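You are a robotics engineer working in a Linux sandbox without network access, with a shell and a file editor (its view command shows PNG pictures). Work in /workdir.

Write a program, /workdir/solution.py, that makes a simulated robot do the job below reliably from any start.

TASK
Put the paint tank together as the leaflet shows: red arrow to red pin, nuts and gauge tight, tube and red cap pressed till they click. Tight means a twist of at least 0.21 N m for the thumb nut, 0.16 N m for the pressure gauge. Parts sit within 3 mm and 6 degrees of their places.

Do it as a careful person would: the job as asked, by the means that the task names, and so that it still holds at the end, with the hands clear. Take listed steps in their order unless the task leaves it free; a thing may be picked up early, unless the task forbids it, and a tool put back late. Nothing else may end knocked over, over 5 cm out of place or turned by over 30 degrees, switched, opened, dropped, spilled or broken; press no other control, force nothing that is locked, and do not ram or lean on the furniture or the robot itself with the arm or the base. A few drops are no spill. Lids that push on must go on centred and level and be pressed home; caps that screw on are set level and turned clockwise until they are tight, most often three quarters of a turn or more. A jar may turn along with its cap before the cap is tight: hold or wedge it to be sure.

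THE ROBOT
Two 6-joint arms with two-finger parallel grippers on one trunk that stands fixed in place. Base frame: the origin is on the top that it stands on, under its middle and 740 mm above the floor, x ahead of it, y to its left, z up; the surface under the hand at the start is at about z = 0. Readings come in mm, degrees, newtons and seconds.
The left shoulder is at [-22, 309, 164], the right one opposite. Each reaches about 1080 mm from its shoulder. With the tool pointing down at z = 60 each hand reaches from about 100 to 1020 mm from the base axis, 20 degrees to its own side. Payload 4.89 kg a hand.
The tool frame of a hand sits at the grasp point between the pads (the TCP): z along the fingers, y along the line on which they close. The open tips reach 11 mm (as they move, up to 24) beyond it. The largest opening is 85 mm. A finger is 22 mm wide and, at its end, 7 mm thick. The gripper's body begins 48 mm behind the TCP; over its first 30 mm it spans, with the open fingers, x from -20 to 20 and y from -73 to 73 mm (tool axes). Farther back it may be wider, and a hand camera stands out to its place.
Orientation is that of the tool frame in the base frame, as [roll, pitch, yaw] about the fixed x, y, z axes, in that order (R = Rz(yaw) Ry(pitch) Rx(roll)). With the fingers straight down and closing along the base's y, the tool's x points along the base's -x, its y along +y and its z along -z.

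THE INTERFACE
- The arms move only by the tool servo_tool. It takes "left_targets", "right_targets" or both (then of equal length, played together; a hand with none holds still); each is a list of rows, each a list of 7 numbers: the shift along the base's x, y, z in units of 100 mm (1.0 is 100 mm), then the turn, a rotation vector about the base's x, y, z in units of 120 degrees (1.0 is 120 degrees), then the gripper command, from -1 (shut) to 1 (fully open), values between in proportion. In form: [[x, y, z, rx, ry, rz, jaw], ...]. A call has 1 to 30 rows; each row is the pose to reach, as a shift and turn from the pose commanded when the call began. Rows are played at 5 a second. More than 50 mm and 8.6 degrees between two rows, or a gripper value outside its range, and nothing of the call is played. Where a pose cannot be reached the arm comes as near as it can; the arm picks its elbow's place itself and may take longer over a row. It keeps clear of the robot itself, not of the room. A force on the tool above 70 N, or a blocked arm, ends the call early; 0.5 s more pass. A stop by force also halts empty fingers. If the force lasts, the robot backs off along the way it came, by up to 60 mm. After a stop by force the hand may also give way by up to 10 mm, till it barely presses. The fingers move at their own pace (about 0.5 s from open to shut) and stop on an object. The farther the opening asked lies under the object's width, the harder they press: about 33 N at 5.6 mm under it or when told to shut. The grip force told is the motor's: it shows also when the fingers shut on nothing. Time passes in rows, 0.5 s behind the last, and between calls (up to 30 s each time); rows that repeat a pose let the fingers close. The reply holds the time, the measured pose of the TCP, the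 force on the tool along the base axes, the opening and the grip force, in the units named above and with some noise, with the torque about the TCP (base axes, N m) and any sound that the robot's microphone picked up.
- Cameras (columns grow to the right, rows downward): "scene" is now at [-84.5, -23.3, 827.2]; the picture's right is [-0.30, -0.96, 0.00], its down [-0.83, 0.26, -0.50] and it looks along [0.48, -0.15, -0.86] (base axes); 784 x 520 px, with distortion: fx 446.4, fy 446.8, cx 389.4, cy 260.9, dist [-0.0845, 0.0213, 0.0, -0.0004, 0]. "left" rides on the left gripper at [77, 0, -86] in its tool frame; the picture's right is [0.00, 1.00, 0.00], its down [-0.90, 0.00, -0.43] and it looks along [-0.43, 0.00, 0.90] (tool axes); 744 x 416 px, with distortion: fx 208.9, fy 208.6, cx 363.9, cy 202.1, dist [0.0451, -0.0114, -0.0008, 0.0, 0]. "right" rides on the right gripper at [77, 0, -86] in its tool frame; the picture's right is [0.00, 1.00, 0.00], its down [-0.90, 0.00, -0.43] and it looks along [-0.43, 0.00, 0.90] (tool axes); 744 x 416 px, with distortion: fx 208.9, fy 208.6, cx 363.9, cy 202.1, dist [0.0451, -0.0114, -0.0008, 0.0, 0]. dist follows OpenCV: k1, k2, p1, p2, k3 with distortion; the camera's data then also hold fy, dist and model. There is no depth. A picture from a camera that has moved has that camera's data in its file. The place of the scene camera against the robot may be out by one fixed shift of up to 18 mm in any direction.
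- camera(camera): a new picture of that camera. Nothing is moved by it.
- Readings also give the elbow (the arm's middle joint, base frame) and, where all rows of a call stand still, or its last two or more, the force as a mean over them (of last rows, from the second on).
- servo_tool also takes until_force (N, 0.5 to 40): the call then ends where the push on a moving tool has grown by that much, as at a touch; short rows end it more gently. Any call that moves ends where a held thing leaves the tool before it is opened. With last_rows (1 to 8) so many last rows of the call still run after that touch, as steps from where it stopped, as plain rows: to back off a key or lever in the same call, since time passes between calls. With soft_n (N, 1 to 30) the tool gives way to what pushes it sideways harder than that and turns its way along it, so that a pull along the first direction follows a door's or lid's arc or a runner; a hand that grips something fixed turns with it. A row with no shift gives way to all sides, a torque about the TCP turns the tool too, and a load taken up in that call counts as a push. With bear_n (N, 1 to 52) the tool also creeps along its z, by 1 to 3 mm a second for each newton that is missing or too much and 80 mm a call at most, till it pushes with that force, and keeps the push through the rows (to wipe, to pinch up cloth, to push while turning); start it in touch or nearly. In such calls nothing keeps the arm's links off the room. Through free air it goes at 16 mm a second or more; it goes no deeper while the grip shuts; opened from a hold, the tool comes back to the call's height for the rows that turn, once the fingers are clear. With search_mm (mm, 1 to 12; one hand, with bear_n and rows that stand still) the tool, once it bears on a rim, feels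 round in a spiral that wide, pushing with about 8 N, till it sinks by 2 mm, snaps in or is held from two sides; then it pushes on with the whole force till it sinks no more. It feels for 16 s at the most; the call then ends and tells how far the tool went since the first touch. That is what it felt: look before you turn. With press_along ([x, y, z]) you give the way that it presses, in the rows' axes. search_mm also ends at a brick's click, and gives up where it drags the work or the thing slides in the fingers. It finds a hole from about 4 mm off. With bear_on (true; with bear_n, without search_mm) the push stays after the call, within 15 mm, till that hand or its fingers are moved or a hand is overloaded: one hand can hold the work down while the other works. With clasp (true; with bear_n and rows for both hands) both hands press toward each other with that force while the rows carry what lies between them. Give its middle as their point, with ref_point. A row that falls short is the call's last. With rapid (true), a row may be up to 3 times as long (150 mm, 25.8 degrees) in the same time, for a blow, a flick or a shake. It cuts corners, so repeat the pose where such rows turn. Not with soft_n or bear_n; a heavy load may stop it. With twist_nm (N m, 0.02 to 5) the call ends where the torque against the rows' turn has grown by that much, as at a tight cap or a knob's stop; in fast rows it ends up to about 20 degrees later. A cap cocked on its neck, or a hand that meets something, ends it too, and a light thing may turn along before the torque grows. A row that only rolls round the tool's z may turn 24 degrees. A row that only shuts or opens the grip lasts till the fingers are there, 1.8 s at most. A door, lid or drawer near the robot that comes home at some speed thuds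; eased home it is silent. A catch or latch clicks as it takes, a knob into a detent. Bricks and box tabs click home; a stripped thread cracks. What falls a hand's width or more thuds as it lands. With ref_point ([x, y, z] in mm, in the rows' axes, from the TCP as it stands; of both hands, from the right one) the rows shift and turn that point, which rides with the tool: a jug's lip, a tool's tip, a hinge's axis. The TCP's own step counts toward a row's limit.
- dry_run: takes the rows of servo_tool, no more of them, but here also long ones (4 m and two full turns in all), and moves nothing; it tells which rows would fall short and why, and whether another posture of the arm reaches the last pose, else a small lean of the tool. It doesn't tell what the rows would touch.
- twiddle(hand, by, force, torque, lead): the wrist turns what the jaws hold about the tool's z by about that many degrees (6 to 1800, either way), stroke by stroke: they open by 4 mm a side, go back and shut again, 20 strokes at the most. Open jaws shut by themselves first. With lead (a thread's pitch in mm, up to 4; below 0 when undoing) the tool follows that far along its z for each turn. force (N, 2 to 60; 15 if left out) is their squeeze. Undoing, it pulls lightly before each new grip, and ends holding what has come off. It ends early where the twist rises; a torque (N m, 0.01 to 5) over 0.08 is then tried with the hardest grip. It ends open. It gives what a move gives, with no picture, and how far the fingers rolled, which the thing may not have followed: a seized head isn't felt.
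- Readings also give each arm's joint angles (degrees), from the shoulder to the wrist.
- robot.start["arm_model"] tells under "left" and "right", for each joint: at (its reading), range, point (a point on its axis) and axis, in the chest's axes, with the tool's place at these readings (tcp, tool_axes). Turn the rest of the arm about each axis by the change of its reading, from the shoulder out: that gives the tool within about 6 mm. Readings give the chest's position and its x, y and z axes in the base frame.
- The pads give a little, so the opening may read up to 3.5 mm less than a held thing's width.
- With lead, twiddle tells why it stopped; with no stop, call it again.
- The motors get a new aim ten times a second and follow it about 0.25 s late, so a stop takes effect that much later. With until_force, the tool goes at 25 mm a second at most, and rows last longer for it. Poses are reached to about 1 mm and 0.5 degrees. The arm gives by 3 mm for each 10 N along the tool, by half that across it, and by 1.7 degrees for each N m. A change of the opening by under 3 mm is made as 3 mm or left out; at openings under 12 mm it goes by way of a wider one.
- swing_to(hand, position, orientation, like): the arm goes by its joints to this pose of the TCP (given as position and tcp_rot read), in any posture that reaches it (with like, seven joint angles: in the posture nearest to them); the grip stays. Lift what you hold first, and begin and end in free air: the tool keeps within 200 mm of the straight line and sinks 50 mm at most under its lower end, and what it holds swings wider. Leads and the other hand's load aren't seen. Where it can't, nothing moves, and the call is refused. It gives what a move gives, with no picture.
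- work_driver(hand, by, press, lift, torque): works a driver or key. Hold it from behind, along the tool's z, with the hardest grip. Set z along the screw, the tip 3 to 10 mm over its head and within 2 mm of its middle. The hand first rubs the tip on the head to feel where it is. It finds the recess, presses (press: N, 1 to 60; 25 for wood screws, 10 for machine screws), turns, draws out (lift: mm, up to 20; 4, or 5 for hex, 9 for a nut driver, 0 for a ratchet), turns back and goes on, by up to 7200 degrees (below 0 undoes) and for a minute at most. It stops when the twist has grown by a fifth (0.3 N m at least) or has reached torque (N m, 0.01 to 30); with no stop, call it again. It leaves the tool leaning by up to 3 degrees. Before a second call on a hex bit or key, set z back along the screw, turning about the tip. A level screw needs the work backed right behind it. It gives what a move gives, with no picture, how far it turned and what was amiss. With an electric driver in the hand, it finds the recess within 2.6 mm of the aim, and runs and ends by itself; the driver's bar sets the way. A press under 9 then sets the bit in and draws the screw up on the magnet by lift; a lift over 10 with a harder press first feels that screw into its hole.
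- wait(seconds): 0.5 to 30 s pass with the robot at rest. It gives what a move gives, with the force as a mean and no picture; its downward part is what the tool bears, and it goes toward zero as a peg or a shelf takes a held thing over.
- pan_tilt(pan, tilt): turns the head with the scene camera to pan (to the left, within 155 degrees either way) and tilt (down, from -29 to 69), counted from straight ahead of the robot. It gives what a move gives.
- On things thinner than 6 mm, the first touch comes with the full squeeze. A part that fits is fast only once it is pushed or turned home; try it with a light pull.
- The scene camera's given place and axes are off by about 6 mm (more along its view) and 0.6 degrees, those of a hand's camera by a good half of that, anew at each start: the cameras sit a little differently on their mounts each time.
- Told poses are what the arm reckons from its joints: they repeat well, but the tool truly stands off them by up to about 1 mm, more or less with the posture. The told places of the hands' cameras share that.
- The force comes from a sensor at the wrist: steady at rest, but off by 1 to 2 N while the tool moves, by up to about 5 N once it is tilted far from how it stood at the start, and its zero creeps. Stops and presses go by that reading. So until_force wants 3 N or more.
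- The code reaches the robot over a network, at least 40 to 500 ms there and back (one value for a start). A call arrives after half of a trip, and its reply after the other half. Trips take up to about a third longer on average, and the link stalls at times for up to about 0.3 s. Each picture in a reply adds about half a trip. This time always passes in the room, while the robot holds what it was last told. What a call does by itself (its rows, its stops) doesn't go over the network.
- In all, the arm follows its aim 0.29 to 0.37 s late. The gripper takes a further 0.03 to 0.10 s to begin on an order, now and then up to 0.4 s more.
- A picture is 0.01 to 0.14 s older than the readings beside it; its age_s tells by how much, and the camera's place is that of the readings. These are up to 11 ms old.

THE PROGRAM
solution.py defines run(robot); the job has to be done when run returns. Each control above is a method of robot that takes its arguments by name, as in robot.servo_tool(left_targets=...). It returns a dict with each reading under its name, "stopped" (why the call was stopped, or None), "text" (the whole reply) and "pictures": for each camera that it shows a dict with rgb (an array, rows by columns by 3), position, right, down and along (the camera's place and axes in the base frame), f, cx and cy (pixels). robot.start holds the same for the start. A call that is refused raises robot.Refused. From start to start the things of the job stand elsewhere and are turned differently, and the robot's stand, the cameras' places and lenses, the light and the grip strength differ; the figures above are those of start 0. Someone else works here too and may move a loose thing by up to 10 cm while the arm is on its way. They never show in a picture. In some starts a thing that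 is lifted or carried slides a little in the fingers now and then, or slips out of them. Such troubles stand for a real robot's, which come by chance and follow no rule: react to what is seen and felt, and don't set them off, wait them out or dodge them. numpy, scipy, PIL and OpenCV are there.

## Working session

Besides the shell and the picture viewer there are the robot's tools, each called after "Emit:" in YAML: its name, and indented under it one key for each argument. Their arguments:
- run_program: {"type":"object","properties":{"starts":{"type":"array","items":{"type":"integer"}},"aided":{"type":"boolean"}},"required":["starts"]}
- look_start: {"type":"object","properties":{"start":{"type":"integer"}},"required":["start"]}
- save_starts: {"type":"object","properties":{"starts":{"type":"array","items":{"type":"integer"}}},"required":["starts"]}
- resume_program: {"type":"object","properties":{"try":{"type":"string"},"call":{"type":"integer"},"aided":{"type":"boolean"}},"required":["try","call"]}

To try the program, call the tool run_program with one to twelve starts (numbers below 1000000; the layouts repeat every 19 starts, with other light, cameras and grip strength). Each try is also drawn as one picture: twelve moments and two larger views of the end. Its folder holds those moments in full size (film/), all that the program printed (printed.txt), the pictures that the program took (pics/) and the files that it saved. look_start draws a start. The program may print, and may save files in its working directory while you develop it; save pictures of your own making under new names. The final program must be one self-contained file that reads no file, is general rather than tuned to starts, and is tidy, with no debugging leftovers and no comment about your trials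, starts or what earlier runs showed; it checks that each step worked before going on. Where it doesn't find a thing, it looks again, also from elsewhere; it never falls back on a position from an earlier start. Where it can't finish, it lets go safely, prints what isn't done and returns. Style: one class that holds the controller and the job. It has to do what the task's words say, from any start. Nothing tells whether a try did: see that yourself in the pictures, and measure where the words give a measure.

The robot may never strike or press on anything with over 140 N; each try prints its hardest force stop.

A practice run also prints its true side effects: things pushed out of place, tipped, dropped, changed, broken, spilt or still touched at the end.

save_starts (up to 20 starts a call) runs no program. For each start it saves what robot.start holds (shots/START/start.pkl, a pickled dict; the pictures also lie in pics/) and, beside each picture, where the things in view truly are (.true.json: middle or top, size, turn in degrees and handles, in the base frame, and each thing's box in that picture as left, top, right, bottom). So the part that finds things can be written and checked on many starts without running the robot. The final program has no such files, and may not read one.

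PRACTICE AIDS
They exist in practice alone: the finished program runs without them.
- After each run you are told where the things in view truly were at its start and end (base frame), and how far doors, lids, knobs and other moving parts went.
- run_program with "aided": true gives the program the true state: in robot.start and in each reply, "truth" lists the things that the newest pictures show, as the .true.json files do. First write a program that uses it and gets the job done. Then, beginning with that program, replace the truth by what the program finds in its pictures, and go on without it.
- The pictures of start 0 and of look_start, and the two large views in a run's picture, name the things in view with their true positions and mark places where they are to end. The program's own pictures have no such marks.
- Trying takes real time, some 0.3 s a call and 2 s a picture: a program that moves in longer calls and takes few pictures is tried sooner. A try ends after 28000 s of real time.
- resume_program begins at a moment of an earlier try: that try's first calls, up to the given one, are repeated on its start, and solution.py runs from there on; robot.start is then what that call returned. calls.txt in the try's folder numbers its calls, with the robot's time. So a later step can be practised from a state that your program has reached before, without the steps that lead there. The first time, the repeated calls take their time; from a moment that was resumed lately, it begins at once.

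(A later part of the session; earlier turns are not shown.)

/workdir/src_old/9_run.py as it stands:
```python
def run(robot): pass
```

```bash
cd /workdir; ls; wc -l src/*.py; cat src/0_head.py src/1_motion.py
```

```text
__pycache__
all.txt
brief.py
core.py
dev.py
devlog.py
ed.py
fit0.py
lg.sh
lib.py
mk.sh
mont.py
off.py
pics
runs
shots
solution.py
src
src_old
start0
t_bundle.py
t_cal.py
t_dims.py
t_dims2.py
t_grasp.py
t_hard.py
t_leaf.py
t_prof.py
t_room.py
t_scan.py
tail_dev.py
tail_survey.py
tail_x.py
  184 src/0_head.py
  283 src/1_motion.py
   75 src/2_view.py
  151 src/3_match.py
  213 src/4_survey.py
  149 src/5_handle.py
  109 src/6_job.py
    3 src/9_run.py
 1167 total
"""Puts the paint tank together: liner, gasket, cover, four nuts, gauge, tube, red cap.

Lengths are in mm, angles in degrees and forces in N. A pose is a point and a rotation
matrix in the base frame.
"""

from collections import namedtuple
from types import SimpleNamespace

import cv2
import numpy as np
from scipy.ndimage import map_coordinates, maximum_filter
from scipy.optimize import least_squares
from scipy.signal import fftconvolve
from scipy.spatial.transform import Rotation

HANDS = ("left", "right")
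UP = np.array([0.0, 0.0, 1.0])

# The arm: link lengths, sideways offsets, and the joint ranges less a reserve.
UPPER_ARM, FOREARM, WRIST, HAND = 425.0, 392.0, 100.0, 242.0
SHOULDER_OFFSET, ELBOW_OFFSET, WRIST_OFFSET = 138.0, 7.0, 134.0
JOINT_LOW = np.array([-165.0, -90.0, 14.0, -60.0, 15.0, -168.0])
JOINT_HIGH = np.array([165.0, 107.0, 160.0, 268.0, 165.0, 168.0])
OPEN = 85.0
HOVER, SEAT_HOVER = 48.0, 25.0

# The tank and its cover. Heights are those of the assembled tank.
FLANGE_RADIUS, FLANGE_Z = 92.0, 112.0
BORE_RADIUS, COLLAR_Z = 54.5, 118.0
BOLT_CIRCLE, STUD_Z, PIN_Z = 79.0, 141.0, 132.0
STUD_ANGLES = (45.0, 225.0, 135.0, 315.0)
COVER_Z = 120.0
PLATE, BOSS, PORT, STEM = 5.0, 26.0, 28.0, 40.0
FITTING_CIRCLE, ARROW_CIRCLE = 47.1, 60.5
BLOCK_PITCH = 70.0
LEAFLET_WIDTH, LEAFLET_DEPTH, LEAFLET_HEIGHT, BACK_WALL = 420.0, 184.0, 265.0, 185.0

# What shows of a thing: circles and, where a foot is given, outlines of upright cylinders.
# The sign is 1 where the channel is higher outside, -1 where inside, 0 where it may be either.
Ring = namedtuple("Ring", "radius top sign channel foot out angle sides",
                  defaults=(0, "light", None, 0.0, 0.0, 0))
RINGS = {
    "tank": [Ring(FLANGE_RADIUS, FLANGE_Z), Ring(BORE_RADIUS + 1, COLLAR_Z)],
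    "liner": [Ring(53.7, 102, -1), Ring(50.9, 102, 1)],
    "gasket": [Ring(70, 8, 1, foot=0), Ring(58, 0, -1, foot=8)],
    "cover": [Ring(FLANGE_RADIUS, PLATE, -1)],
    "nut": [Ring(13.7, 16, 1, foot=5), Ring(4.3, 16, 1)],
    "gauge": [Ring(18.1, 37.3, -1), Ring(21, 37.3, 1, foot=20)],
    "tube": [Ring(9, 140, -1, "warm", 122)],
    "cap": [Ring(14, 20, -1, "red", 0)],
}
# The same in more detail, for measuring. Angles count from the pin or the arrow.
DETAILS = {
    **RINGS,
    "tank": [Ring(FLANGE_RADIUS, FLANGE_Z), Ring(BORE_RADIUS, COLLAR_Z, 1),
             Ring(2.5, PIN_Z, -1, "red", FLANGE_Z, BOLT_CIRCLE)],
    "cover": [Ring(FLANGE_RADIUS, PLATE), Ring(4, BOSS, 1), Ring(12.2, BOSS),
              Ring(5.2, PLATE + 0.5, -1, "red", out=ARROW_CIRCLE, sides=3),
              Ring(5, PORT, 1, out=FITTING_CIRCLE, angle=90),
              Ring(12.5, BOSS, 1, foot=PLATE + 0.5, out=FITTING_CIRCLE, angle=-90),
              *[Ring(4.1, PLATE, 1, out=BOLT_CIRCLE, angle=a) for a in (0, *STUD_ANGLES)]],
}
# The score that a sighting needs, and the height at which a thing's foot waits.
LEAST_SCORE = {"tank": 0.62, "liner": 0.34, "gasket": 0.7, "cover": 0.72, "nut": 0.8,
               "gauge": 0.5, "tube": 0.8, "cap": 0.8}
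REST = {"gauge": 30.0, "tube": 4.0}
# The room that things take, as upright cylinders: way out, angle, radius, foot, top.
BULK = {
    "tank": [(0, 0, 76, 0, 102), (0, 0, FLANGE_RADIUS, 102, FLANGE_Z), (0, 0, 57, 102, COLLAR_Z),
             (BOLT_CIRCLE, 0, 4, FLANGE_Z, PIN_Z),
             *[(BOLT_CIRCLE, a, 4, FLANGE_Z, STUD_Z) for a in STUD_ANGLES]],
    "liner": [(0, 0, 54, 0, 102)],
    "gasket": [(0, 0, 70, 0, 8)],
    "cover": [(0, 0, FLANGE_RADIUS, 0, PLATE), (0, 0, 12, 0, BOSS), (FITTING_CIRCLE, 90, 9, 0, PORT),
              (FITTING_CIRCLE, -90, 14, 0, 30), (FITTING_CIRCLE, -90, 5, 0, STEM),
              (69, -90, 8, 0, 24)],
    "nut": [(0, 0, 14, 0, 16)],
    "gauge": [(0, 0, 21, 18, 37), (0, 0, 8, 0, 18)],
    "tube": [(0, 0, 4, 0, 120), (0, 0, 9, 120, 146)],
    "cap": [(0, 0, 14, 0, 20)],
    "block": [*[(out, 0, 28, 0, 40) for out in (-37, -18, 0, 18, 37)],
              *[(58, angle, 11, 0, 40) for angle in (18, -18, 162, -162)]],
}
# Where the pads hold a part (above its foot, out from its axis, beyond the TCP), the opening
# on the way to it, the width that the fingers then read, and how far the tool may lean.
Grip = namedtuple("Grip", "height out depth opening width lean")
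GRIPS = {
    "liner": Grip(95, 51.8, 18, 26, 5, 0),
    "gasket": Grip(4, 64, 22, 30, 11.6, 40),
    "cover": Grip(16, 0, 16.5, 44, 24, 10),
    "nut": Grip(10, 0, 17.5, 44, 27.6, 50),
    "gauge": Grip(28, 0, 13, 58, 41.6, 50),
    "tube": Grip(131, 0, 13, 36, 18, 50),
    "cap": Grip(12, 0, 17, 44, 28, 60),
}
# Heights of a part's foot on the tank: where it would meet a rim if it missed, under which it is
# surely in, how far it is lowered, where it then rests, and where it is once it is home.
Seat = namedtuple("Seat", "rim entered lowest rest home")
SEATS = {
    "liner": Seat(STUD_Z, 100, 20, 12.5, 12.5),
    "gasket": Seat(STUD_Z, 122, 113, FLANGE_Z, FLANGE_Z),
    "cover": Seat(STUD_Z, 126, 115, COVER_Z, COVER_Z),
    "nut": Seat(STUD_Z, 137, 129, 133, 125.5),
    "gauge": Seat(COVER_Z + PORT, 145.5, 139, 143, 138.5),
    "tube": Seat(COVER_Z + BOSS, 120, 32, 26, 24.5),
    "cap": Seat(COVER_Z + STEM, 155, 146, 149.5, 148),
}
WIDE = ("liner", "gasket", "cover")
# How far the liner swings toward the fingers as they open.
LINER_SWING = 1.5
# The leaflet's steps: a part, and the radius and angle of its spot on the tank.
STEPS = [("liner", (0, 0)), ("gasket", (0, 0)), ("cover", (0, 0)),
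         *[("nut", (BOLT_CIRCLE, angle)) for angle in STUD_ANGLES],
         ("gauge", (FITTING_CIRCLE, 90)), ("tube", (0, 0)), ("cap", (FITTING_CIRCLE, -90))]
# The pitch of a part's thread, and the twist in N m that it is turned to.
THREADS = {"nut": (1.25, 0.3), "gauge": (1.5, 0.22)}
ATTEMPTS = 5


def spin(axis, degrees):
    """The rotation matrix of a turn about one of the base's axes."""
    return Rotation.from_euler(axis, degrees, degrees=True).as_matrix()


def tool_axes(yaw, lean=0.0):
    """Fingers down, camera behind them as seen along yaw, fingers leaning that way by lean."""
    return spin("z", yaw) @ spin("y", -lean) @ np.diag([-1.0, 1.0, -1.0])


def turn_between(first, second):
    """The rotation vector that takes one orientation to another."""
    return Rotation.from_matrix(second @ np.swapaxes(first, -1, -2)).as_rotvec(degrees=True)


def polar(radius, degrees, z=0.0):
    """Points given by radius, angle and height."""
    a = np.radians(degrees)
    return np.stack(np.broadcast_arrays(radius * np.cos(a), radius * np.sin(a), z), -1)


def bearing(vector):
    """The direction of a vector as seen from above."""
    return float(np.degrees(np.arctan2(vector[1], vector[0])))


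def apart(a, b):
    """The distance between two points as seen from above."""
    return float(np.hypot(a[0] - b[0], a[1] - b[1]))


def wrap(degrees):
    """The same angle between -180 and 180."""
    return (degrees + 180.0) % 360.0 - 180.0


def tip_reach(opening):
    """How far the fingertips stand beyond the TCP at an opening."""
    return float(np.interp(opening, [0, 28, 50, 70, OPEN], [24.3, 24.2, 21.4, 16.5, 11.0]))


def stance(pose):
    """The axes of a thing whose pose is x, y, z, yaw and a tilt about x and y."""
    return Rotation.from_rotvec([*pose[4:6], 0], degrees=True).as_matrix() @ spin("z", pose[3])


def tool_pose(hold, place, yaw):
    """The pose of the tool that has a hold on a part which stands at a place."""
    turn = spin("z", yaw)
    return place + turn @ hold[0], turn @ hold[1]


class Thing:
    """A thing with the middle of its foot at a place; once fitted it has a spot on the tank."""

    def __init__(self, kind, place, yaw=0.0, spot=None):
        self.kind, self.place, self.yaw, self.spot = kind, np.array(place, float), yaw, spot
        self.bulk = BULK.get(kind, ())


class Setback(Exception):
    """A step did not work out; it may at another attempt."""


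class PaintTankJob:
    """The controller for both arms and the job that it does."""

    def __init__(self, robot):
        self.robot = robot
        self.reply = robot.start
        chest = np.array(robot.start["chest position"], float)
        self.base = {h: chest + robot.start["arm_model"][h]["point"][0] for h in HANDS}
        self.mount = {h: np.zeros(6) for h in HANDS}
        self.hand = "right"
        self.opening = OPEN
        self.clear_z = 0.0
        self.held = self.hold = None
        self.snapped = False
        self.things = []
        self.tank = self.block = self.leaflet = self.wall = None
        self.steps = list(STEPS)

    # ------------------------------------------------------------------ readings and moves

    def call(self, control, **arguments):
        self.reply = getattr(self.robot, control)(**arguments)
        self.snapped |= any(line.startswith("heard") and ("snap" in line or "click" in line)
                            for line in self.reply["text"].splitlines())

    def reading(self, name, hand=None):
        return np.array(self.reply[f"{hand or self.hand}_{name}"], float)

    def pose(self, hand=None):
        axes = Rotation.from_euler("xyz", self.reading("tcp_rot", hand), degrees=True).as_matrix()
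        return self.reading("position", hand), axes

    def posture(self, hand=None):
        return np.delete(self.reading("joint angles", hand), 2)

    def width(self, hand=None):
        return float(self.reading("grip_width", hand))

    def play(self, shifts, turns, **options):
        """Plays rows of shifts and turns in one call; true if the call ran to its end."""
        jaw = np.full((len(shifts), 1), 2 * self.opening / OPEN - 1)
        rows = np.hstack([np.asarray(shifts) / 100.0, np.asarray(turns) / 120.0, jaw])
        self.call("servo_tool", **{f"{self.hand}_targets": rows.tolist()}, **options)
        if self.held and not self.grips(self.held):
            kind, self.held = self.held.kind, None
            raise Setback(f"the {kind} has left the fingers")
        return not self.reply["stopped"]

    def grips(self, item):
        """Whether the fingers stand as wide as they do on a part."""
        width = GRIPS[item.kind].width
        return abs(self.width() - width) < min(4, 0.6 * width)

    def shift(self, by, turn=(0, 0, 0), step=30.0, **options):
        """Moves the tool along a straight line; true if nothing stopped it."""
        count = max(1, int(np.ceil(max(np.linalg.norm(by) / step, np.linalg.norm(turn) / 8))))
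        for first in range(0, count, 30):
            share = np.arange(1, min(30, count - first) + 1)[:, None] / count
            if not self.play(share * by, share * turn, **options):
                return False
        return True

    def move(self, point, axes, **options):
        """Moves the tool straight to a pose; true if nothing stopped it."""
        here, now = self.pose()
        return self.shift(point - here, turn_between(now, axes), **options)

    def set_fingers(self, opening):
        self.opening = float(opening)
        self.shift(np.zeros(3))

    def travel(self, point, axes):
        """Takes the tool to a pose on a path that keeps the arm and its load clear."""
        points, frames = self.skeleton(self.plan_path(self.solve(point[None], axes[None])[0]))[1:]
        self.clear_z, kept = 0.0, [0]
        for i in range(1, len(points) - 1):
            if (np.linalg.norm(points[i + 1] - points[kept[-1]]) > 46
                    or np.linalg.norm(turn_between(frames[kept[-1]], frames[i + 1])) > 8):
                kept.append(i)
        kept.append(len(points) - 1)
        for first in range(0, len(kept) - 1, 21):
            start, rows = kept[first], kept[first + 1:first + 22]
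            if not self.play(points[rows] - points[start], turn_between(frames[start], frames[rows])):
                raise Setback(f"the arm was stopped: {self.reply['stopped']}")
        here, now = self.pose()
        if np.linalg.norm(here - point) > 8 or np.linalg.norm(turn_between(now, axes)) > 4:
            raise Setback("the arm fell short of its pose")
        self.clear_z = point[2]

    def rise(self):
        """Lifts the tool straight up to the height at which it last arrived."""
        self.shift(UP * max(self.clear_z - self.pose()[0][2], 0), step=12)

    # ------------------------------------------------------------------ the arm's geometry

    def solve(self, points, axes):
        """The joint angles for tool poses; NaN where a pose is out of reach."""
        mirror = np.array([1.0, -1.0 if self.hand == "left" else 1.0, 1.0])
        x, z = axes[:, :, 0] * mirror, axes[:, :, 2] * mirror
        wrist = (points - self.base[self.hand]) * mirror - HAND * z
        with np.errstate(invalid="ignore"):
            swing = (np.arctan2(wrist[:, 1], wrist[:, 0])
                     - np.arcsin(WRIST_OFFSET / np.hypot(wrist[:, 0], wrist[:, 1])))
            out, side = polar(1, np.degrees(swing)), polar(1, np.degrees(swing) + 90)
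            dip = np.arctan2(-(z * out).sum(1), -z[:, 2])
            reach = (wrist * out).sum(1) - WRIST * np.cos(dip)
            rise = wrist[:, 2] + WRIST * np.sin(dip)
            elbow = np.arccos((reach ** 2 + rise ** 2 - UPPER_ARM ** 2 - FOREARM ** 2)
                              / (2 * UPPER_ARM * FOREARM))
            shoulder = np.arctan2(reach, rise) - np.arctan2(
                FOREARM * np.sin(elbow), UPPER_ARM + FOREARM * np.cos(elbow))
            back = np.sin(dip)[:, None] * UP - np.cos(dip)[:, None] * out
            roll = np.arctan2((np.cross(back, x) * z).sum(1), (back * x).sum(1))
            joints = np.degrees(np.stack([swing, shoulder, elbow, shoulder + elbow - dip,
                                          np.arccos((z * side).sum(1)), roll], 1))
            joints[~((joints >= JOINT_LOW) & (joints <= JOINT_HIGH)).all(1)] = np.nan
        return joints

    def skeleton(self, joints, hand=None):
        """For postures: the corners of the arm from its foot outward, then the tool poses."""
        hand = hand or self.hand
        swing, shoulder, elbow, bend, tilt, roll = np.radians(joints).T[:, :, None]
        out, side = polar(1, joints[:, 0]), polar(1, joints[:, 0] + 90)
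        dip = shoulder + elbow - bend
        upper = UPPER_ARM * (np.sin(shoulder) * out + np.cos(shoulder) * UP)
        fore = FOREARM * (np.sin(shoulder + elbow) * out + np.cos(shoulder + elbow) * UP)
        link = np.cos(dip) * out - np.sin(dip) * UP
        z = np.cos(tilt) * side - np.sin(tilt) * (np.cos(dip) * UP + np.sin(dip) * out)
        x = -np.cos(roll) * link - np.sin(roll) * np.cross(z, link)
        wrist = upper + fore + WRIST_OFFSET * side
        corners = np.stack([
            0 * out - 110 * UP, 0 * out, (SHOULDER_OFFSET + 10) * side,
            (SHOULDER_OFFSET + 10) * side + upper, ELBOW_OFFSET * side + upper,
            ELBOW_OFFSET * side + upper + fore, wrist, wrist + WRIST * link,
            wrist + WRIST * link + 100 * z, wrist + WRIST * link + HAND * z], 1)
        mirror = np.array([1.0, -1.0 if hand == "left" else 1.0, 1.0])
        corners, x, z = corners * mirror + self.base[hand], x * mirror, z * mirror
        return corners[:, :-1], corners[:, -1], np.stack([x, np.cross(z, x), z], 2)

    @staticmethod
    def arm_balls(corners):
        """Balls that fill the links: their centres, radii and the link of each."""
        links = ((66, 2), (62, 2), (56, 8), (60, 3), (46, 8), (56, 3), (50, 3), (48, 3))
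        centres, radii, owners = [], [], []
        for i, (radius, count) in enumerate(links):
            for share in np.arange(count) / (count - (i == len(links) - 1)):
                centres.append(corners[:, i] + share * (corners[:, i + 1] - corners[:, i]))
                radii.append(max(radius, 62 - 50 * share) if i == 4 else radius)
                owners.append(i)
        return np.stack(centres, 1), np.array(radii, float), np.array(owners)

    @staticmethod
    def tool_balls(opening):
        """Balls that fill the gripper and its camera, as x, y, z, radius in the tool frame."""
        tip, half = tip_reach(opening), opening / 2
        balls = [(0, 0, -112, 44), (0, 0, -84, 42), (50, 0, -116, 22), (82, 0, -97, 32)]
        for s in (-1, 1):
            balls += [(x, s * (half + 4), tip - z, 6) for x in (-6, 6) for z in (6, 17)]
            balls += [(0, s * (half + 7), tip - 30, 13), (0, s * (half + 12), tip - 46, 17),
                      (0, s * (34 + 0.26 * opening), -44, 20), (0, s * 48, -72, 24)]
        return np.array(balls, float)

    def load_balls(self):
        """Small balls on the outside of the held part, in the tool frame."""
        points = np.vstack([
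            polar(out, angle) + polar(radius, np.linspace(0, 360, 4 + int(radius / 3))[1:], z)
            for out, angle, radius, foot, top in self.held.bulk
            for z in np.linspace(foot, top, 2 + int((top - foot) / 25))])
        return np.c_[(points - self.hold[0]) @ self.hold[1], np.full(len(points), 2.0)]

    def obstacles(self, ignore):
        """The things on the table as upright cylinders: x, y, radius, foot, top."""
        rows = [(0.0, 0.0, 60.0, 0.0, 200.0)]
        for item in self.things:
            for out, angle, radius, foot, top in item.bulk if item is not ignore else ():
                x, y, z = item.place + polar(out, item.yaw + angle)
                rows.append((x, y, radius, z + foot, z + top))
        return np.array(rows)

    def clearance(self, joints, opening=None, ignore=None):
        """For postures: the room left round the arm, the gripper and a load, less reserves."""
        room = np.full(len(joints), -999.0)
        valid = ~np.isnan(joints).any(1)
        if not valid.any():
            return room
        corners, points, frames = self.skeleton(joints[valid])
        arm, arm_radii, owners = self.arm_balls(corners)
        tool = self.tool_balls(max(self.width(), self.opening) if opening is None else opening)
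        finger = tool[:, 3] < 10
        if self.held and ignore is not self.held:
            tool = np.vstack([tool, self.load_balls()])
            finger = np.r_[finger, np.zeros(len(tool) - len(finger), bool)]
        held = points[:, None] + np.einsum("nij,kj->nki", frames, tool[:, :3])
        moving = owners >= 2
        centres = np.concatenate([arm[:, moving], held], 1)
        radii = np.r_[arm_radii[moving] + 12, tool[:, 3] + np.where(tool[:, 3] > 15, 5, 1.5)]
        x, y, z = centres.transpose(2, 0, 1)
        gaps = [np.where(np.r_[np.zeros(moving.sum(), bool), finger], 99.0, z)]
        if self.wall is not None:
            gaps.append(y - self.wall)
        if self.leaflet is not None:
            gaps.append(self.leaflet_gap(centres))
        for cx, cy, radius, foot, top in self.obstacles(ignore):
            gaps.append(self.box_gap(np.hypot(x - cx, y - cy) - radius,
                                     np.maximum(foot - z, z - top)))
        gaps.append(np.hypot(x + 0.08 * z, y) - 45)
        least = (np.min(gaps, 0) - radii).min(1)

        other = HANDS[1 - HANDS.index(self.hand)]
        far_corners, far_point, far_frame = self.skeleton(self.posture(other)[None], other)
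        far, far_radii, _ = self.arm_balls(far_corners)
        far_tool = self.tool_balls(OPEN)
        far = np.vstack([far[0], far_point + far_tool[:, :3] @ far_frame[0].T])
        for centre, radius in zip(far, np.r_[far_radii, far_tool[:, 3]]):
            gap = np.linalg.norm(centres - centre, axis=2) - radii - radius - 15
            least = np.minimum(least, gap.min(1))
        outer = np.r_[owners[moving] >= 6, np.ones(len(tool), bool)]
        gripper = np.r_[np.zeros(moving.sum(), bool), np.ones(len(tool), bool)]
        for i in np.flatnonzero(owners <= 4):
            mine = gripper if owners[i] == 4 else outer
            gap = np.linalg.norm(centres[:, mine] - arm[:, i, None], axis=2) - radii[mine]
            least = np.minimum(least, gap.min(1) - arm_radii[i] - 4)
        room[valid] = least
        return room

    @staticmethod
    def box_gap(a, b):
        """The distance from a body that is bounded by two faces at right angles."""
        return np.hypot(np.maximum(a, 0), np.maximum(b, 0)) + np.minimum(np.maximum(a, b), 0)

    def leaflet_gap(self, points):
        """The distance from the leaflet's stand and from the wall behind it."""
        local = (points - self.leaflet.place) @ spin("z", self.leaflet.yaw)
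        depth, across, height = np.moveaxis(local, -1, 0)
        slope = np.arctan2(LEAFLET_HEIGHT, LEAFLET_DEPTH)
        face = np.maximum(height * np.cos(slope) - depth * np.sin(slope), height - LEAFLET_HEIGHT)
        stand = self.box_gap(face, np.abs(across) - LEAFLET_WIDTH / 2) - 5
        return np.minimum(stand, self.leaflet.place[0] + BACK_WALL - points[..., 0])

    def plan_path(self, goal):
        """Postures from the present one to a goal: straight, or by way of higher poses."""
        start = self.posture()
        if np.isnan(goal).any():
            raise Setback("a pose is out of the arm's reach")

        def line(a, b, step):
            return np.linspace(a, b, int(np.abs(b - a).max() / step) + 2)

        ends = np.array([start, goal])
        floor = np.minimum(self.clearance(ends), 8.0) - 0.5
        _, points, frames = self.skeleton(ends)

        def clear(stops):
            path = np.vstack([line(a, b, 2.5) for a, b in zip(stops, stops[1:])])
            away = np.linalg.norm(self.skeleton(path)[1][:, None] - points, axis=2)
            needed = np.minimum((floor + 0.1 * np.maximum(away - 15, 0)).min(1), 8.0)
            return (self.clearance(path) >= needed).all()

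        def raised(end):
            ways = [UP * h for h in (40, 90, 150, 220)]
            ways += [UP * h - frames[end][:, 2] * d for d, h in ((70, 0), (70, 70), (150, 60))]
            found = self.solve(points[end] + np.array(ways), np.array([frames[end]] * len(ways)))
            return [[]] + [[q] for q in found if not np.isnan(q).any()]

        def length(stops):
            return sum(np.abs((b - a) * [2, 2, 2, 1, 1, 1]).max() + 3
                       for a, b in zip(stops, stops[1:]))

        routes = [[start, *a, *b, goal] for a in raised(0) for b in raised(1)]
        chance = np.random.default_rng(0)
        for _ in range(4):
            for stops in sorted(routes, key=length):
                if clear(stops):
                    return np.vstack([line(a, b, 0.4) for a, b in zip(stops, stops[1:])])
            firsts = [a for a in raised(0) if not a or clear([start, *a])]
            lasts = [b for b in raised(1) if not b or clear([*b, goal])]
            middles = start + chance.uniform(0, 1, (400, 6)) * (goal - start)
            middles = np.clip(middles + chance.normal(0, 18, (400, 6)), JOINT_LOW, JOINT_HIGH)
            routes = [[start, *firsts[chance.integers(len(firsts))], q,
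                       *lasts[chance.integers(len(lasts))], goal]
                      for q in middles[self.clearance(middles) > 20][:80]]
        raise Setback("no clear path for the arm")
```

```bash
cd /workdir; cat src/5_handle.py src/6_job.py src/9_run.py tail_dev.py
```

```text
    # ------------------------------------------------------------------ handling a part

    @staticmethod
    def holds(kind):
        """The ways to hold a part: what each costs, and the tool's pose in the part's frame."""
        grip = GRIPS[kind]
        for lean in range(-grip.lean, grip.lean + 1, 10):
            slant = np.radians(abs(lean))
            corner = (tip_reach(grip.width) - grip.depth) * np.cos(slant) + 11 * np.sin(slant)
            contact = np.array([grip.out, 0, max(grip.height, corner + 2)])
            for yaw in (90, -90) if grip.out or kind == "cover" else (90,):
                axes = spin("y", 3 * (kind == "liner")) @ tool_axes(yaw, lean)
                yield 0.06 * abs(lean) + 0.05 * max(lean, 0), (contact - grip.depth * axes[:, 2], axes)

    def approach(self, item, hold, place, yaw, rises, opening):
        """The merit of the best way to hold a part at a place, and the part's yaw for it."""
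        yaws = np.array([yaw]) if item.kind == "cover" else yaw + np.arange(0, 360, 10.0)
        turns = spin("z", yaws[:, None])
        postures = [self.solve(place + turns @ hold[0] + rise * UP, turns @ hold[1]) for rise in rises]
        room = self.clearance(np.vstack(postures), opening, item).reshape(len(rises), -1).min(0)
        roll = np.nan_to_num(np.abs(postures[0][:, 5]) + 0.3 * np.abs(
            postures[0][:, 5] - self.posture()[5]))
        merit = np.minimum(room, 6) + 0.05 * np.minimum(room, 25) - 0.003 * roll
        return merit.max(), yaws[np.argmax(merit)]

    def seat_approach(self, item, hold, spot):
        """The same for a part's seat, which lies at a radius and an angle on the tank."""
        seat = SEATS[item.kind]
        low = max(seat.rest + 8, seat.lowest + 20 * (item.kind == "liner"), 128 * (item.kind == "gasket"))
        return self.approach(item, hold, self.on_tank(spot, low), self.tank.yaw,
                             (0, seat.rim + SEAT_HOVER - low), GRIPS[item.kind].opening)

    def choose_hold(self, item, spot):
        """The hold that suits both where a part lies and where it goes: merit, hold and yaw."""
        options = []
        for cost, hold in self.holds(item.kind):
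            merit, yaw = self.approach(item, hold, item.place, item.yaw, (0, HOVER / 2, HOVER),
                                       GRIPS[item.kind].opening)
            merit = min(merit, self.seat_approach(item, hold, spot)[0])
            options.append((merit - cost, hold, yaw))
        return max(options, key=lambda option: option[0])

    def pick(self, item, spot):
        """Takes up a part, after a last look at it from close by."""
        grip = GRIPS[item.kind]
        self.set_fingers(grip.opening)
        for _ in range(3):
            planned = item.place
            _, hold, yaw = self.choose_hold(item, spot)
            self.travel(*tool_pose(hold, item.place + HOVER * UP, yaw))
            if not self.locate(item, [self.look()], 40):
                raise Setback(f"the {item.kind} is not where it was")
            yaw = item.yaw if item.kind == "cover" else yaw
            if apart(item.place, planned) < 4:
                break
        self.move(*tool_pose(hold, item.place + (HOVER - 10) * UP, yaw), step=8)
        if not self.move(*tool_pose(hold, item.place, yaw), step=5, until_force=8):
            raise Setback(f"something is in the way to the {item.kind}")
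        self.set_fingers(0)
        if not self.grips(item):
            raise Setback(f"the fingers missed the {item.kind}")
        self.things.remove(item)
        self.held = item
        guess = np.array([*item.place, yaw, 0, 0])
        self.note_hold(guess)
        wide = item.kind in WIDE
        self.regard([guess], (3, 3, 0, 2 * (item.kind == "cover"), 2 * wide, 2 * wide))
        self.rise()

    def note_hold(self, pose):
        """Notes where the tool is on the held part, which has a pose."""
        point, axes = self.pose()
        offset = point - pose[:3]
        if not GRIPS[self.held.kind].out:
            offset -= axes[:, 1] * ((offset - GRIPS[self.held.kind].height * stance(pose)[:, 2]) @ axes[:, 1])
        self.hold = offset @ stance(pose), stance(pose).T @ axes

    def held_pose(self):
        """The pose of the held part, by the tool's pose and the hold."""
        point, axes = self.pose()
        own = axes @ self.hold[1].T
        tilt = np.degrees(np.cross(UP, own[:, 2]))
        upright = Rotation.from_rotvec(-tilt, degrees=True).as_matrix() @ own
        self.held.place = point - own @ self.hold[0]
        self.held.yaw = bearing(upright[:, 0])
        return np.r_[self.held.place, self.held.yaw, tilt[:2]]

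    def regard(self, guesses, slack):
        """Measures how the part sits in the fingers."""
        pose = self.measure(self.held, [self.look()], guesses, slack)
        if pose is not None:
            self.note_hold(pose)

    def check_slide(self):
        """Measures how far the part has slid down in the fingers."""
        kind, pose = self.held.kind, self.held_pose()
        slack = (1, 1, 3, 2 * (kind == "cover"), 2, 2) if kind in WIDE else (0, 0, 3, 0, 0, 0)
        self.regard([pose - (0, 0, slide, 0, 0, 0) for slide in (0, 4, 8, 12)], slack)

    def sight_tank(self, axes):
        """Finds the tank from where the held part doesn't hide it, with the tool turned as given."""
        sides = [(40, 190, 150), (40, -190, 150), (40, 210, 230), (40, -210, 230)]
        ahead = [] if self.held.kind in WIDE else [(46, 0, 182), (46, 0, 240), (90, 0, 300)]
        points = self.tank.place + COVER_Z * UP - np.array(ahead + sides) @ axes.T
        room = self.clearance(self.solve(points, np.array([axes] * len(points))))
        for point in points[room > 5]:
            self.travel(point, axes)
            view = self.look()
            self.held_pose()
            if self.follow_tank([view], 130):
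                return
        raise Setback("the tank is not to be seen")

    def bring(self, spot):
        """Carries the held part over its seat, measured afresh; gives the part's yaw there."""
        item = self.held
        for _ in range(3):
            planned = self.on_tank(spot, 0)
            yaw = self.seat_approach(item, self.hold, spot)[1]
            self.sight_tank(tool_pose(self.hold, planned, yaw)[1])
            if apart(planned, self.on_tank(spot, 0)) < 6:
                break
        yaw = self.tank.yaw if item.kind == "cover" else yaw
        self.travel(*tool_pose(self.hold, self.on_tank(spot, SEATS[item.kind].rim + SEAT_HOVER), yaw))
        return yaw

    def insert(self, spot, yaw):
        """Lowers the held part into its seat, and tries close by where it meets the rim."""
        kind, seat = self.held.kind, SEATS[self.held.kind]
        aim = self.on_tank(spot, 0) - polar(LINER_SWING * (kind == "liner"), yaw)
        for nudge in [np.zeros(3), *polar(1.1, np.arange(0, 360, 60)), *polar(2.2, np.arange(15, 360, 30))]:
            self.check_slide()
            self.move(*tool_pose(self.hold, aim + nudge + UP * (seat.rim + 4), yaw), step=5, until_force=4)
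            point, axes = tool_pose(self.hold, aim + nudge + UP * seat.lowest, yaw)
            point[2] = max(point[2], COLLAR_Z + 2 + np.abs(axes[2]) @ (11, 7, tip_reach(0)))
            self.move(point, axes, step=2, until_force=4)
            foot = self.held_pose()[2]
            if foot < seat.entered:
                return
            self.shift(UP * (seat.rim + 6 - foot), step=12)
        raise Setback(f"the {kind} doesn't go into its seat")

    def release(self):
        """Lets go of the held part and lifts the hand off it."""
        item, self.held = self.held, None
        self.things.append(item)
        self.set_fingers(GRIPS[item.kind].opening)
        self.rise()

    # ------------------------------------------------------------------ the steps

    def inspect(self, item, reach, opening):
        """Looks at a fitted part from straight above and gives its pose.

        The hand is left over it so that it can come down to a reach above the part's foot.
        """
        hold = (UP * reach, tool_axes(90))
        yaw = self.approach(item, hold, item.place, self.tank.yaw, (0, HOVER), opening)[1]
        self.travel(*tool_pose(hold, item.place + HOVER * UP, yaw))
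        view = self.look()
        self.follow_tank([view])
        pose = self.seated(item, [view])
        if pose is None:
            raise Setback(f"the {item.kind} is not to be seen in its seat")
        return pose

    def screw(self, item):
        """Turns a part down its thread until it is tight."""
        grip, (lead, torque) = GRIPS[item.kind], THREADS[item.kind]
        reach, seat = grip.height + grip.depth, SEATS[item.kind]
        self.set_fingers(grip.opening)
        place = self.inspect(item, reach, grip.opening)[:3]
        place[2] = np.clip(place[2], seat.home, seat.rest)
        axes = self.pose()[1]
        self.move(place + UP * (reach + HOVER - 10), axes, step=8)
        if not self.move(place + UP * reach, axes, step=5, until_force=8):
            raise Setback(f"something is in the way to the {item.kind}")
        tight = False
        for _ in range(5):
            self.call("twiddle", hand=self.hand, by=1800, force=20, torque=torque, lead=lead)
            tight = "rose to the torque" in self.reply["text"]
            if tight:
                break
        self.set_fingers(grip.opening)
        self.rise()
        item.place[2] = seat.home
        if not tight or self.inspect(item, reach, grip.opening)[2] > seat.home + 2.5:
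            raise Setback(f"the {item.kind} is not tight")

    def press(self, item):
        """Presses a part with the shut fingertips until it clicks."""
        reach = item.bulk[-1][-1] + tip_reach(0)
        place = self.inspect(item, reach, 0)[:3]
        if self.snapped:
            return
        self.set_fingers(0)
        self.move(place + UP * (reach + 8), self.pose()[1], step=5, until_force=4)
        self.shift(-16 * UP, step=2, until_force=4)
        for _ in range(14):
            if self.snapped or self.reading("ft_force")[2] > 55:
                break
            self.shift(-2 * UP)
        self.rise()
        if not self.snapped:
            raise Setback(f"the {item.kind} doesn't click")
        item.place[2] = SEATS[item.kind].home

    def install(self, kind, spot):
        """Fetches a part and sets it into its seat."""
        if not self.held:
            if not self.loose(kind):
                raise Setback(f"no {kind} is to be seen")
            self.pick(max(self.loose(kind), key=lambda item: self.choose_hold(item, spot)[0]), spot)
        item, self.snapped = self.held, False
        self.insert(spot, self.bring(spot))
        self.release()
        item.spot, item.place, item.yaw = spot, self.on_tank(spot, SEATS[kind].rest), self.tank.yaw
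        return item

    def do_step(self, kind, spot):
        """One step of the leaflet, from wherever an earlier attempt has left it."""
        there = [item for item in self.fitted(kind) if item.spot == spot]
        item = there[0] if there else self.install(kind, spot)
        if kind in THREADS:
            self.screw(item)
        elif kind in ("tube", "cap"):
            self.press(item)
        else:
            self.set_fingers(OPEN)
            self.inspect(item, 200 - item.place[2], OPEN)

    def recover(self):
        """Gets the hand clear after a setback and, if it is empty, looks at everything anew."""
        if not self.held:
            self.set_fingers(min(self.width() + 12, OPEN))
        self.rise()
        if not self.held:
            views = self.tour()
            self.follow_tank(views, 130)
            self.take_stock(views)

    def work(self):
        self.survey()
        while self.steps:
            for attempt in range(ATTEMPTS):
                try:
                    if attempt:
                        self.recover()
                    self.do_step(*self.steps[0])
                    break
                except Setback as trouble:
                    print(f"setback: {trouble}")
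            else:
                break
            self.steps.pop(0)
        self.park()
        print("not done:", self.steps)


def run(robot):
    PaintTankJob(robot).work()

def run(robot):
    import sys; sys.path.insert(0,'/workdir'); import devlog
    J=PaintTankJob(robot)
    J.screw=lambda item: J.inspect(item, GRIPS[item.kind].height+GRIPS[item.kind].depth, GRIPS[item.kind].opening)
    devlog.instrument(J,robot)
    J.work()
```

```bash
cd /workdir; cat src/2_view.py src/3_match.py
```

```text
    # ------------------------------------------------------------------ pictures

    def look(self, camera=None):
        """A picture, by default from the hand's camera, once the robot has come to rest."""
        camera = camera or self.hand
        self.call("wait", seconds=0.5)
        return self.view(camera, self.robot.camera(camera=camera)["pictures"][camera])

    def view(self, camera, picture):
        """A picture with its camera's data and a mask of what the robot doesn't hide."""
        axes = np.array([picture["right"], picture["down"], picture["along"]]).T
        rgb = cv2.GaussianBlur(picture["rgb"].astype(np.float32), (0, 0), 0.6)
        red, green, blue = np.log(rgb + 8).transpose(2, 0, 1)
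        view = SimpleNamespace(
            camera=camera, origin=np.array(picture["position"], float),
            axes=Rotation.from_matrix(axes).as_matrix(), bend=np.array(picture["dist"], float),
            focal=np.array([picture["f"], picture["fy"]]),
            middle=np.array([picture["cx"], picture["cy"]]),
            light=np.log(rgb.mean(2) + 8), red=red - green, warm=green - blue)
        view.free = self.unhidden(view)
        return view

    def stand(self, view):
        """Where a camera truly stood: its told pose, corrected for how it sits on its mount."""
        mount = self.mount.get(view.camera, np.zeros(6))
        return (view.origin + view.axes @ mount[:3],
                view.axes @ Rotation.from_rotvec(mount[3:], degrees=True).as_matrix())

    def project(self, view, points):
        """The pixels of points; far outside the picture for those that the lens can't see."""
        origin, axes = self.stand(view)
        local = (points - origin) @ axes
        depth = np.maximum(local[..., 2], 1e-3)
        x, y = local[..., 0] / depth, local[..., 1] / depth
        k1, k2, p1, p2, k3 = view.bend
        r2 = np.minimum(x * x + y * y, 4.5)
        scale = 1 + r2 * (k1 + r2 * (k2 + r2 * k3))
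        bent = np.stack([x * scale + 2 * p1 * x * y + p2 * (r2 + 2 * x * x),
                         y * scale + 2 * p2 * x * y + p1 * (r2 + 2 * y * y)], -1)
        return np.clip(bent * view.focal + view.middle, -5000, 5000)

    def unhidden(self, view):
        """The pixels that show neither the camera's own gripper nor an arm."""
        free = np.ones(view.light.shape, np.uint8)
        corner = np.array([(x, y, z) for x in (0, 1) for y in (0, 1) for z in (0, 1)], float)
        globe = np.vstack([polar(np.cos(t), np.arange(0, 360, 30), np.sin(t))
                           for t in np.radians([-70, -35, 0, 35, 70])])
        bodies = []
        for hand in HANDS:
            point, frame = self.pose(hand)
            centres, radii, owners = self.arm_balls(self.skeleton(self.posture(hand)[None], hand)[0])
            shown = owners < (5 if hand == view.camera else 9)
            bodies += [c + r * globe for c, r in zip(centres[0, shown], radii[shown])]
            if hand != view.camera:
                bodies += [point + frame @ ball[:3] + (ball[3] + 3) * globe
                           for ball in self.tool_balls(self.width(hand))]
                continue
            half, tip = self.width(hand) / 2, tip_reach(self.width(hand))
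            pad = (-12, half - 1, tip - 42) + corner * (24, 13, 43)
            knuckle = np.vstack([(-16, half - 1, tip - 40) + corner * (32, 26, 8),
                                 (-21, 8, -70) + corner * (42, 62, 14)])
            body = (-30, -38, -75) + corner * (60, 76, 28)
            bodies += [point + (part * (1, s, 1)) @ frame.T
                       for part in (pad, knuckle, body) for s in (-1, 1)]
        for body in bodies:
            self.cover_up(view, free, body)
        free[[0, 1, -2, -1]] = 0
        free[:, [0, 1, -2, -1]] = 0
        return free

    @staticmethod
    def sample(image, pixels):
        """An image's values at pixels of any array shape; 0 outside it."""
        return map_coordinates(image, [pixels[..., 1], pixels[..., 0]], order=1, output=float)

    # ------------------------------------------------------------------ finding shapes

    def slopes(self, view, channel, free, grid, z):
        """An image as seen from above at a height: its edge directions, and where it has data."""
        pixels = self.project(view, np.dstack([grid.real, grid.imag, np.full(grid.shape, z)]))
        pixels = pixels.astype(np.float32)
        image = cv2.remap(getattr(view, channel), pixels, None, cv2.INTER_LINEAR,
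                          borderMode=cv2.BORDER_REPLICATE)
        seen = cv2.erode(cv2.remap(free, pixels, None, cv2.INTER_NEAREST), np.ones((3, 3)))
        along_x, along_y = np.gradient(cv2.GaussianBlur(image, (0, 0), 0.8))
        slope = along_x + 1j * along_y
        faint = 0.02 if channel == "light" else 0.08
        return seen * slope / np.sqrt(np.abs(slope) ** 2 + faint ** 2), seen

    def scan(self, view, rings, middle, span, behind=()):
        """Places round a point where concentric rings show, the best first, with their scores."""
        widest = max(ring.radius for ring in rings)
        pitch = 2.0 if widest > 30 else 1.4
        steps = np.arange(-span - widest, span + widest, pitch)
        grid = (middle[0] + steps)[:, None] + 1j * (middle[1] + steps)
        away = grid - complex(*view.origin[:2])
        free = self.unshaded(view, behind)
        score = shown = 0.0
        for ring in rings:
            near = np.arange(-int(ring.radius / pitch) - 1, int(ring.radius / pitch) + 2) * pitch
            offset = near[:, None] + 1j * near
            band = np.maximum(1 - np.abs(np.abs(offset) - ring.radius) / pitch, 0)
            band /= band.sum() * len(rings)
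            outward = -np.exp(1j * np.angle(offset))
            field, seen = self.slopes(view, ring.channel, free, grid, middle[2] + ring.top)
            if ring.foot is not None:
                low, _ = self.slopes(view, ring.channel, free, grid, middle[2] + ring.foot)
                field = (field * (ring.sign * (field * away.conj()).real > 0)
                         + low * (ring.sign * (low * away.conj()).real <= 0))
            field, outward = (ring.sign * field, outward) if ring.sign else (field ** 2, outward ** 2)
            score = score + fftconvolve(field, band * outward.conj(), "same").real
            shown = shown + fftconvolve(seen, band, "same")
        score = score / np.maximum(shown, 0.6)
        peaks = (score == maximum_filter(score, int(min(widest, 20)))) & (score > 0.2)
        peaks &= np.abs(grid - complex(*middle[:2])) < span * 1.3
        order = np.argsort(-score[peaks])[:12]
        return [(np.array([g.real, g.imag, middle[2]]), s)
                for g, s in zip(grid[peaks][order], score[peaks][order])]

    def unshaded(self, view, things, level=0.0):
        """A view's free pixels less those that things cover with what stands above a level."""
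        free = view.free.copy()
        for item in things:
            for out, angle, radius, foot, top in item.bulk:
                foot = max(foot, level - item.place[2])
                rim = item.place + polar(out, item.yaw + angle) + polar(radius, np.arange(0, 360, 15))
                if top > foot:
                    self.cover_up(view, free, np.vstack([rim + foot * UP, rim + top * UP]))
        return free

    def cover_up(self, view, mask, corners):
        """Clears the pixels of a mask that a convex body covers."""
        ahead = corners[(corners - view.origin) @ view.axes[:, 2] > 5]
        if len(ahead) > 2:
            cv2.fillConvexPoly(mask, cv2.convexHull(self.project(view, ahead).astype(np.int32)), 0)

    def contrast(self, view, channel, points, gaps):
        """How clearly a channel is higher a gap before points than a gap beyond them."""
        before, beyond = self.project(view, points - gaps), self.project(view, points + gaps)
        image = getattr(view, channel)
        seen = self.sample(view.free, before) * self.sample(view.free, beyond) > 0.99
        return seen * np.tanh((self.sample(image, before) - self.sample(image, beyond)) / 0.15)

    @staticmethod
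    def outline(ring, eye):
        """Points of a ring as seen from a place, with their tangents and outward normals."""
        centre = polar(ring.out, ring.angle)
        if ring.sides:
            faces = np.repeat(ring.angle + 180 + np.arange(ring.sides) * 360 / ring.sides, 7)
            along = np.tile(np.linspace(-0.7, 0.7, 7), ring.sides) * np.tan(np.pi / ring.sides)
            points = polar(ring.radius, faces, ring.top) + polar(ring.radius * along, faces + 90)
            return centre + points, polar(1, faces + 90), polar(1, faces)
        angles = np.linspace(0, 360, int(np.clip(1.2 * ring.radius + 12, 16, 90)), endpoint=False)
        heights, tangents = np.full(len(angles), float(ring.top)), polar(1, angles + 90)
        if ring.foot is not None and apart(eye, centre) > ring.radius:
            toward = bearing(eye - centre)
            half = np.degrees(np.arccos(ring.radius / apart(eye, centre)))
            heights[np.abs(wrap(angles - toward)) < half] = ring.foot
            slant = apart(eye, centre) / np.linalg.norm(eye - centre)
            count = int(max(ring.top - ring.foot, 0) * slant / 2)
            flank = np.linspace(ring.foot, ring.top, count + 2)[1:-1]
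            angles = np.r_[angles, np.repeat([toward - half, toward + half], len(flank))]
            heights = np.r_[heights, flank, flank]
            tangents = np.vstack([tangents, np.tile(UP, (2 * len(flank), 1))])
        return centre + polar(ring.radius, angles, heights), tangents, polar(1, angles)

    def edges(self, view, free, ring, pose, reach):
        """The edges that a picture shows near a ring's outline, to a fraction of a pixel."""
        axes = stance(pose)
        local, tangents, normals = self.outline(ring, (view.origin - pose[:3]) @ axes)
        pixels, ahead, outside = (self.project(view, pose[:3] + (local + 0.2 * d) @ axes.T)
                                  for d in (0, tangents, normals))
        across = (ahead - pixels)[:, ::-1] * (1, -1)
        across *= np.sign((across * (outside - pixels)).sum(1))[:, None]
        across /= np.linalg.norm(across, axis=1)[:, None] + 1e-9
        steps = np.arange(-reach - 1, reach + 1.01, 0.25)
        lines = pixels[:, None] + steps[:, None] * across[:, None]
        seen = self.sample(free, lines[:, ::4]).min(1) > 0.99
        profile = cv2.remap(getattr(view, ring.channel), lines.astype(np.float32), None,
                            cv2.INTER_CUBIC)
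        if ring.channel == "light":
            profile = np.exp(profile) / np.exp(profile).mean(1, keepdims=True)
        rise, steps = profile[:, 4:] - profile[:, :-4], steps[2:-2]
        strength = rise * ring.sign if ring.sign else np.abs(rise)
        middle = strength[:, 1:-1]
        crest = (middle >= strength[:, :-2]) & (middle > strength[:, 2:]) & (middle > 0)
        best = 1 + np.argmax(crest * middle / (1 + (steps[1:-1] / reach) ** 2), 1)
        rows = np.arange(len(best))
        a, b, c = (strength[rows, best + i] for i in (-1, 0, 1))
        found = seen & crest[rows, best - 1] & (b > (0.025 if ring.channel == "light" else 0.06))
        offset = steps[best] + 0.125 * (a - c) / np.minimum(a - 2 * b + c, -1e-9)
        return SimpleNamespace(
            view=view, local=local[found], across=across[found], count=len(seen), seen=seen.sum(),
            pixels=(pixels + offset[:, None] * across)[found],
            bloom=np.outer(np.sign(rise[rows, best])[found], np.eye(2)[int(ring.channel != "light")]))

    def fit(self, views, rings, pose, slack, behind=(), reaches=(4, 2.5, 1.5), mount=None):
        """Fits a thing's pose, and a camera's mount if one is named, to the edges in views.

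        The slack tells how far each value of the pose may be off. Gives the pose and the
        share of the outline in sight that bears it out.
        """
        state = np.r_[pose, self.mount[mount] if mount else np.zeros(6), 0.0, 0.0]
        slack = np.r_[slack, np.repeat([3.0, 0.4] if mount else [0, 0], 3), 0.2, 0.8]
        loose, first = slack > 0, np.r_[pose, np.zeros(8)]
        level = pose[2] + min(min(ring.top, ring.top if ring.foot is None else ring.foot)
                              for ring in rings)
        masks = [self.unshaded(view, behind, level + 1) for view in views]

        def misses(values):
            state[loose] = values
            if mount:
                self.mount[mount] = state[6:12].copy()
            axes = stance(state)
            return np.concatenate([
                ((self.project(e.view, state[:3] + e.local @ axes.T) - e.pixels) * e.across).sum(1)
                - e.bloom @ state[12:] for e in found] + [(state - first)[loose] / slack[loose] * 0.3])

        for reach in reaches:
            found = [self.edges(view, free, ring, state[:6], reach)
                     for view, free in zip(views, masks) for ring in rings]
            result = least_squares(misses, state[loose], loss="cauchy", f_scale=reach / 5,
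                                   x_scale=slack[loose], max_nfev=25)
            near = (np.abs(misses(result.x)[:-loose.sum()]) < 0.8).sum()
        return state[:6], near / max(sum(e.seen for e in found), 0.35 * sum(e.count for e in found))
```

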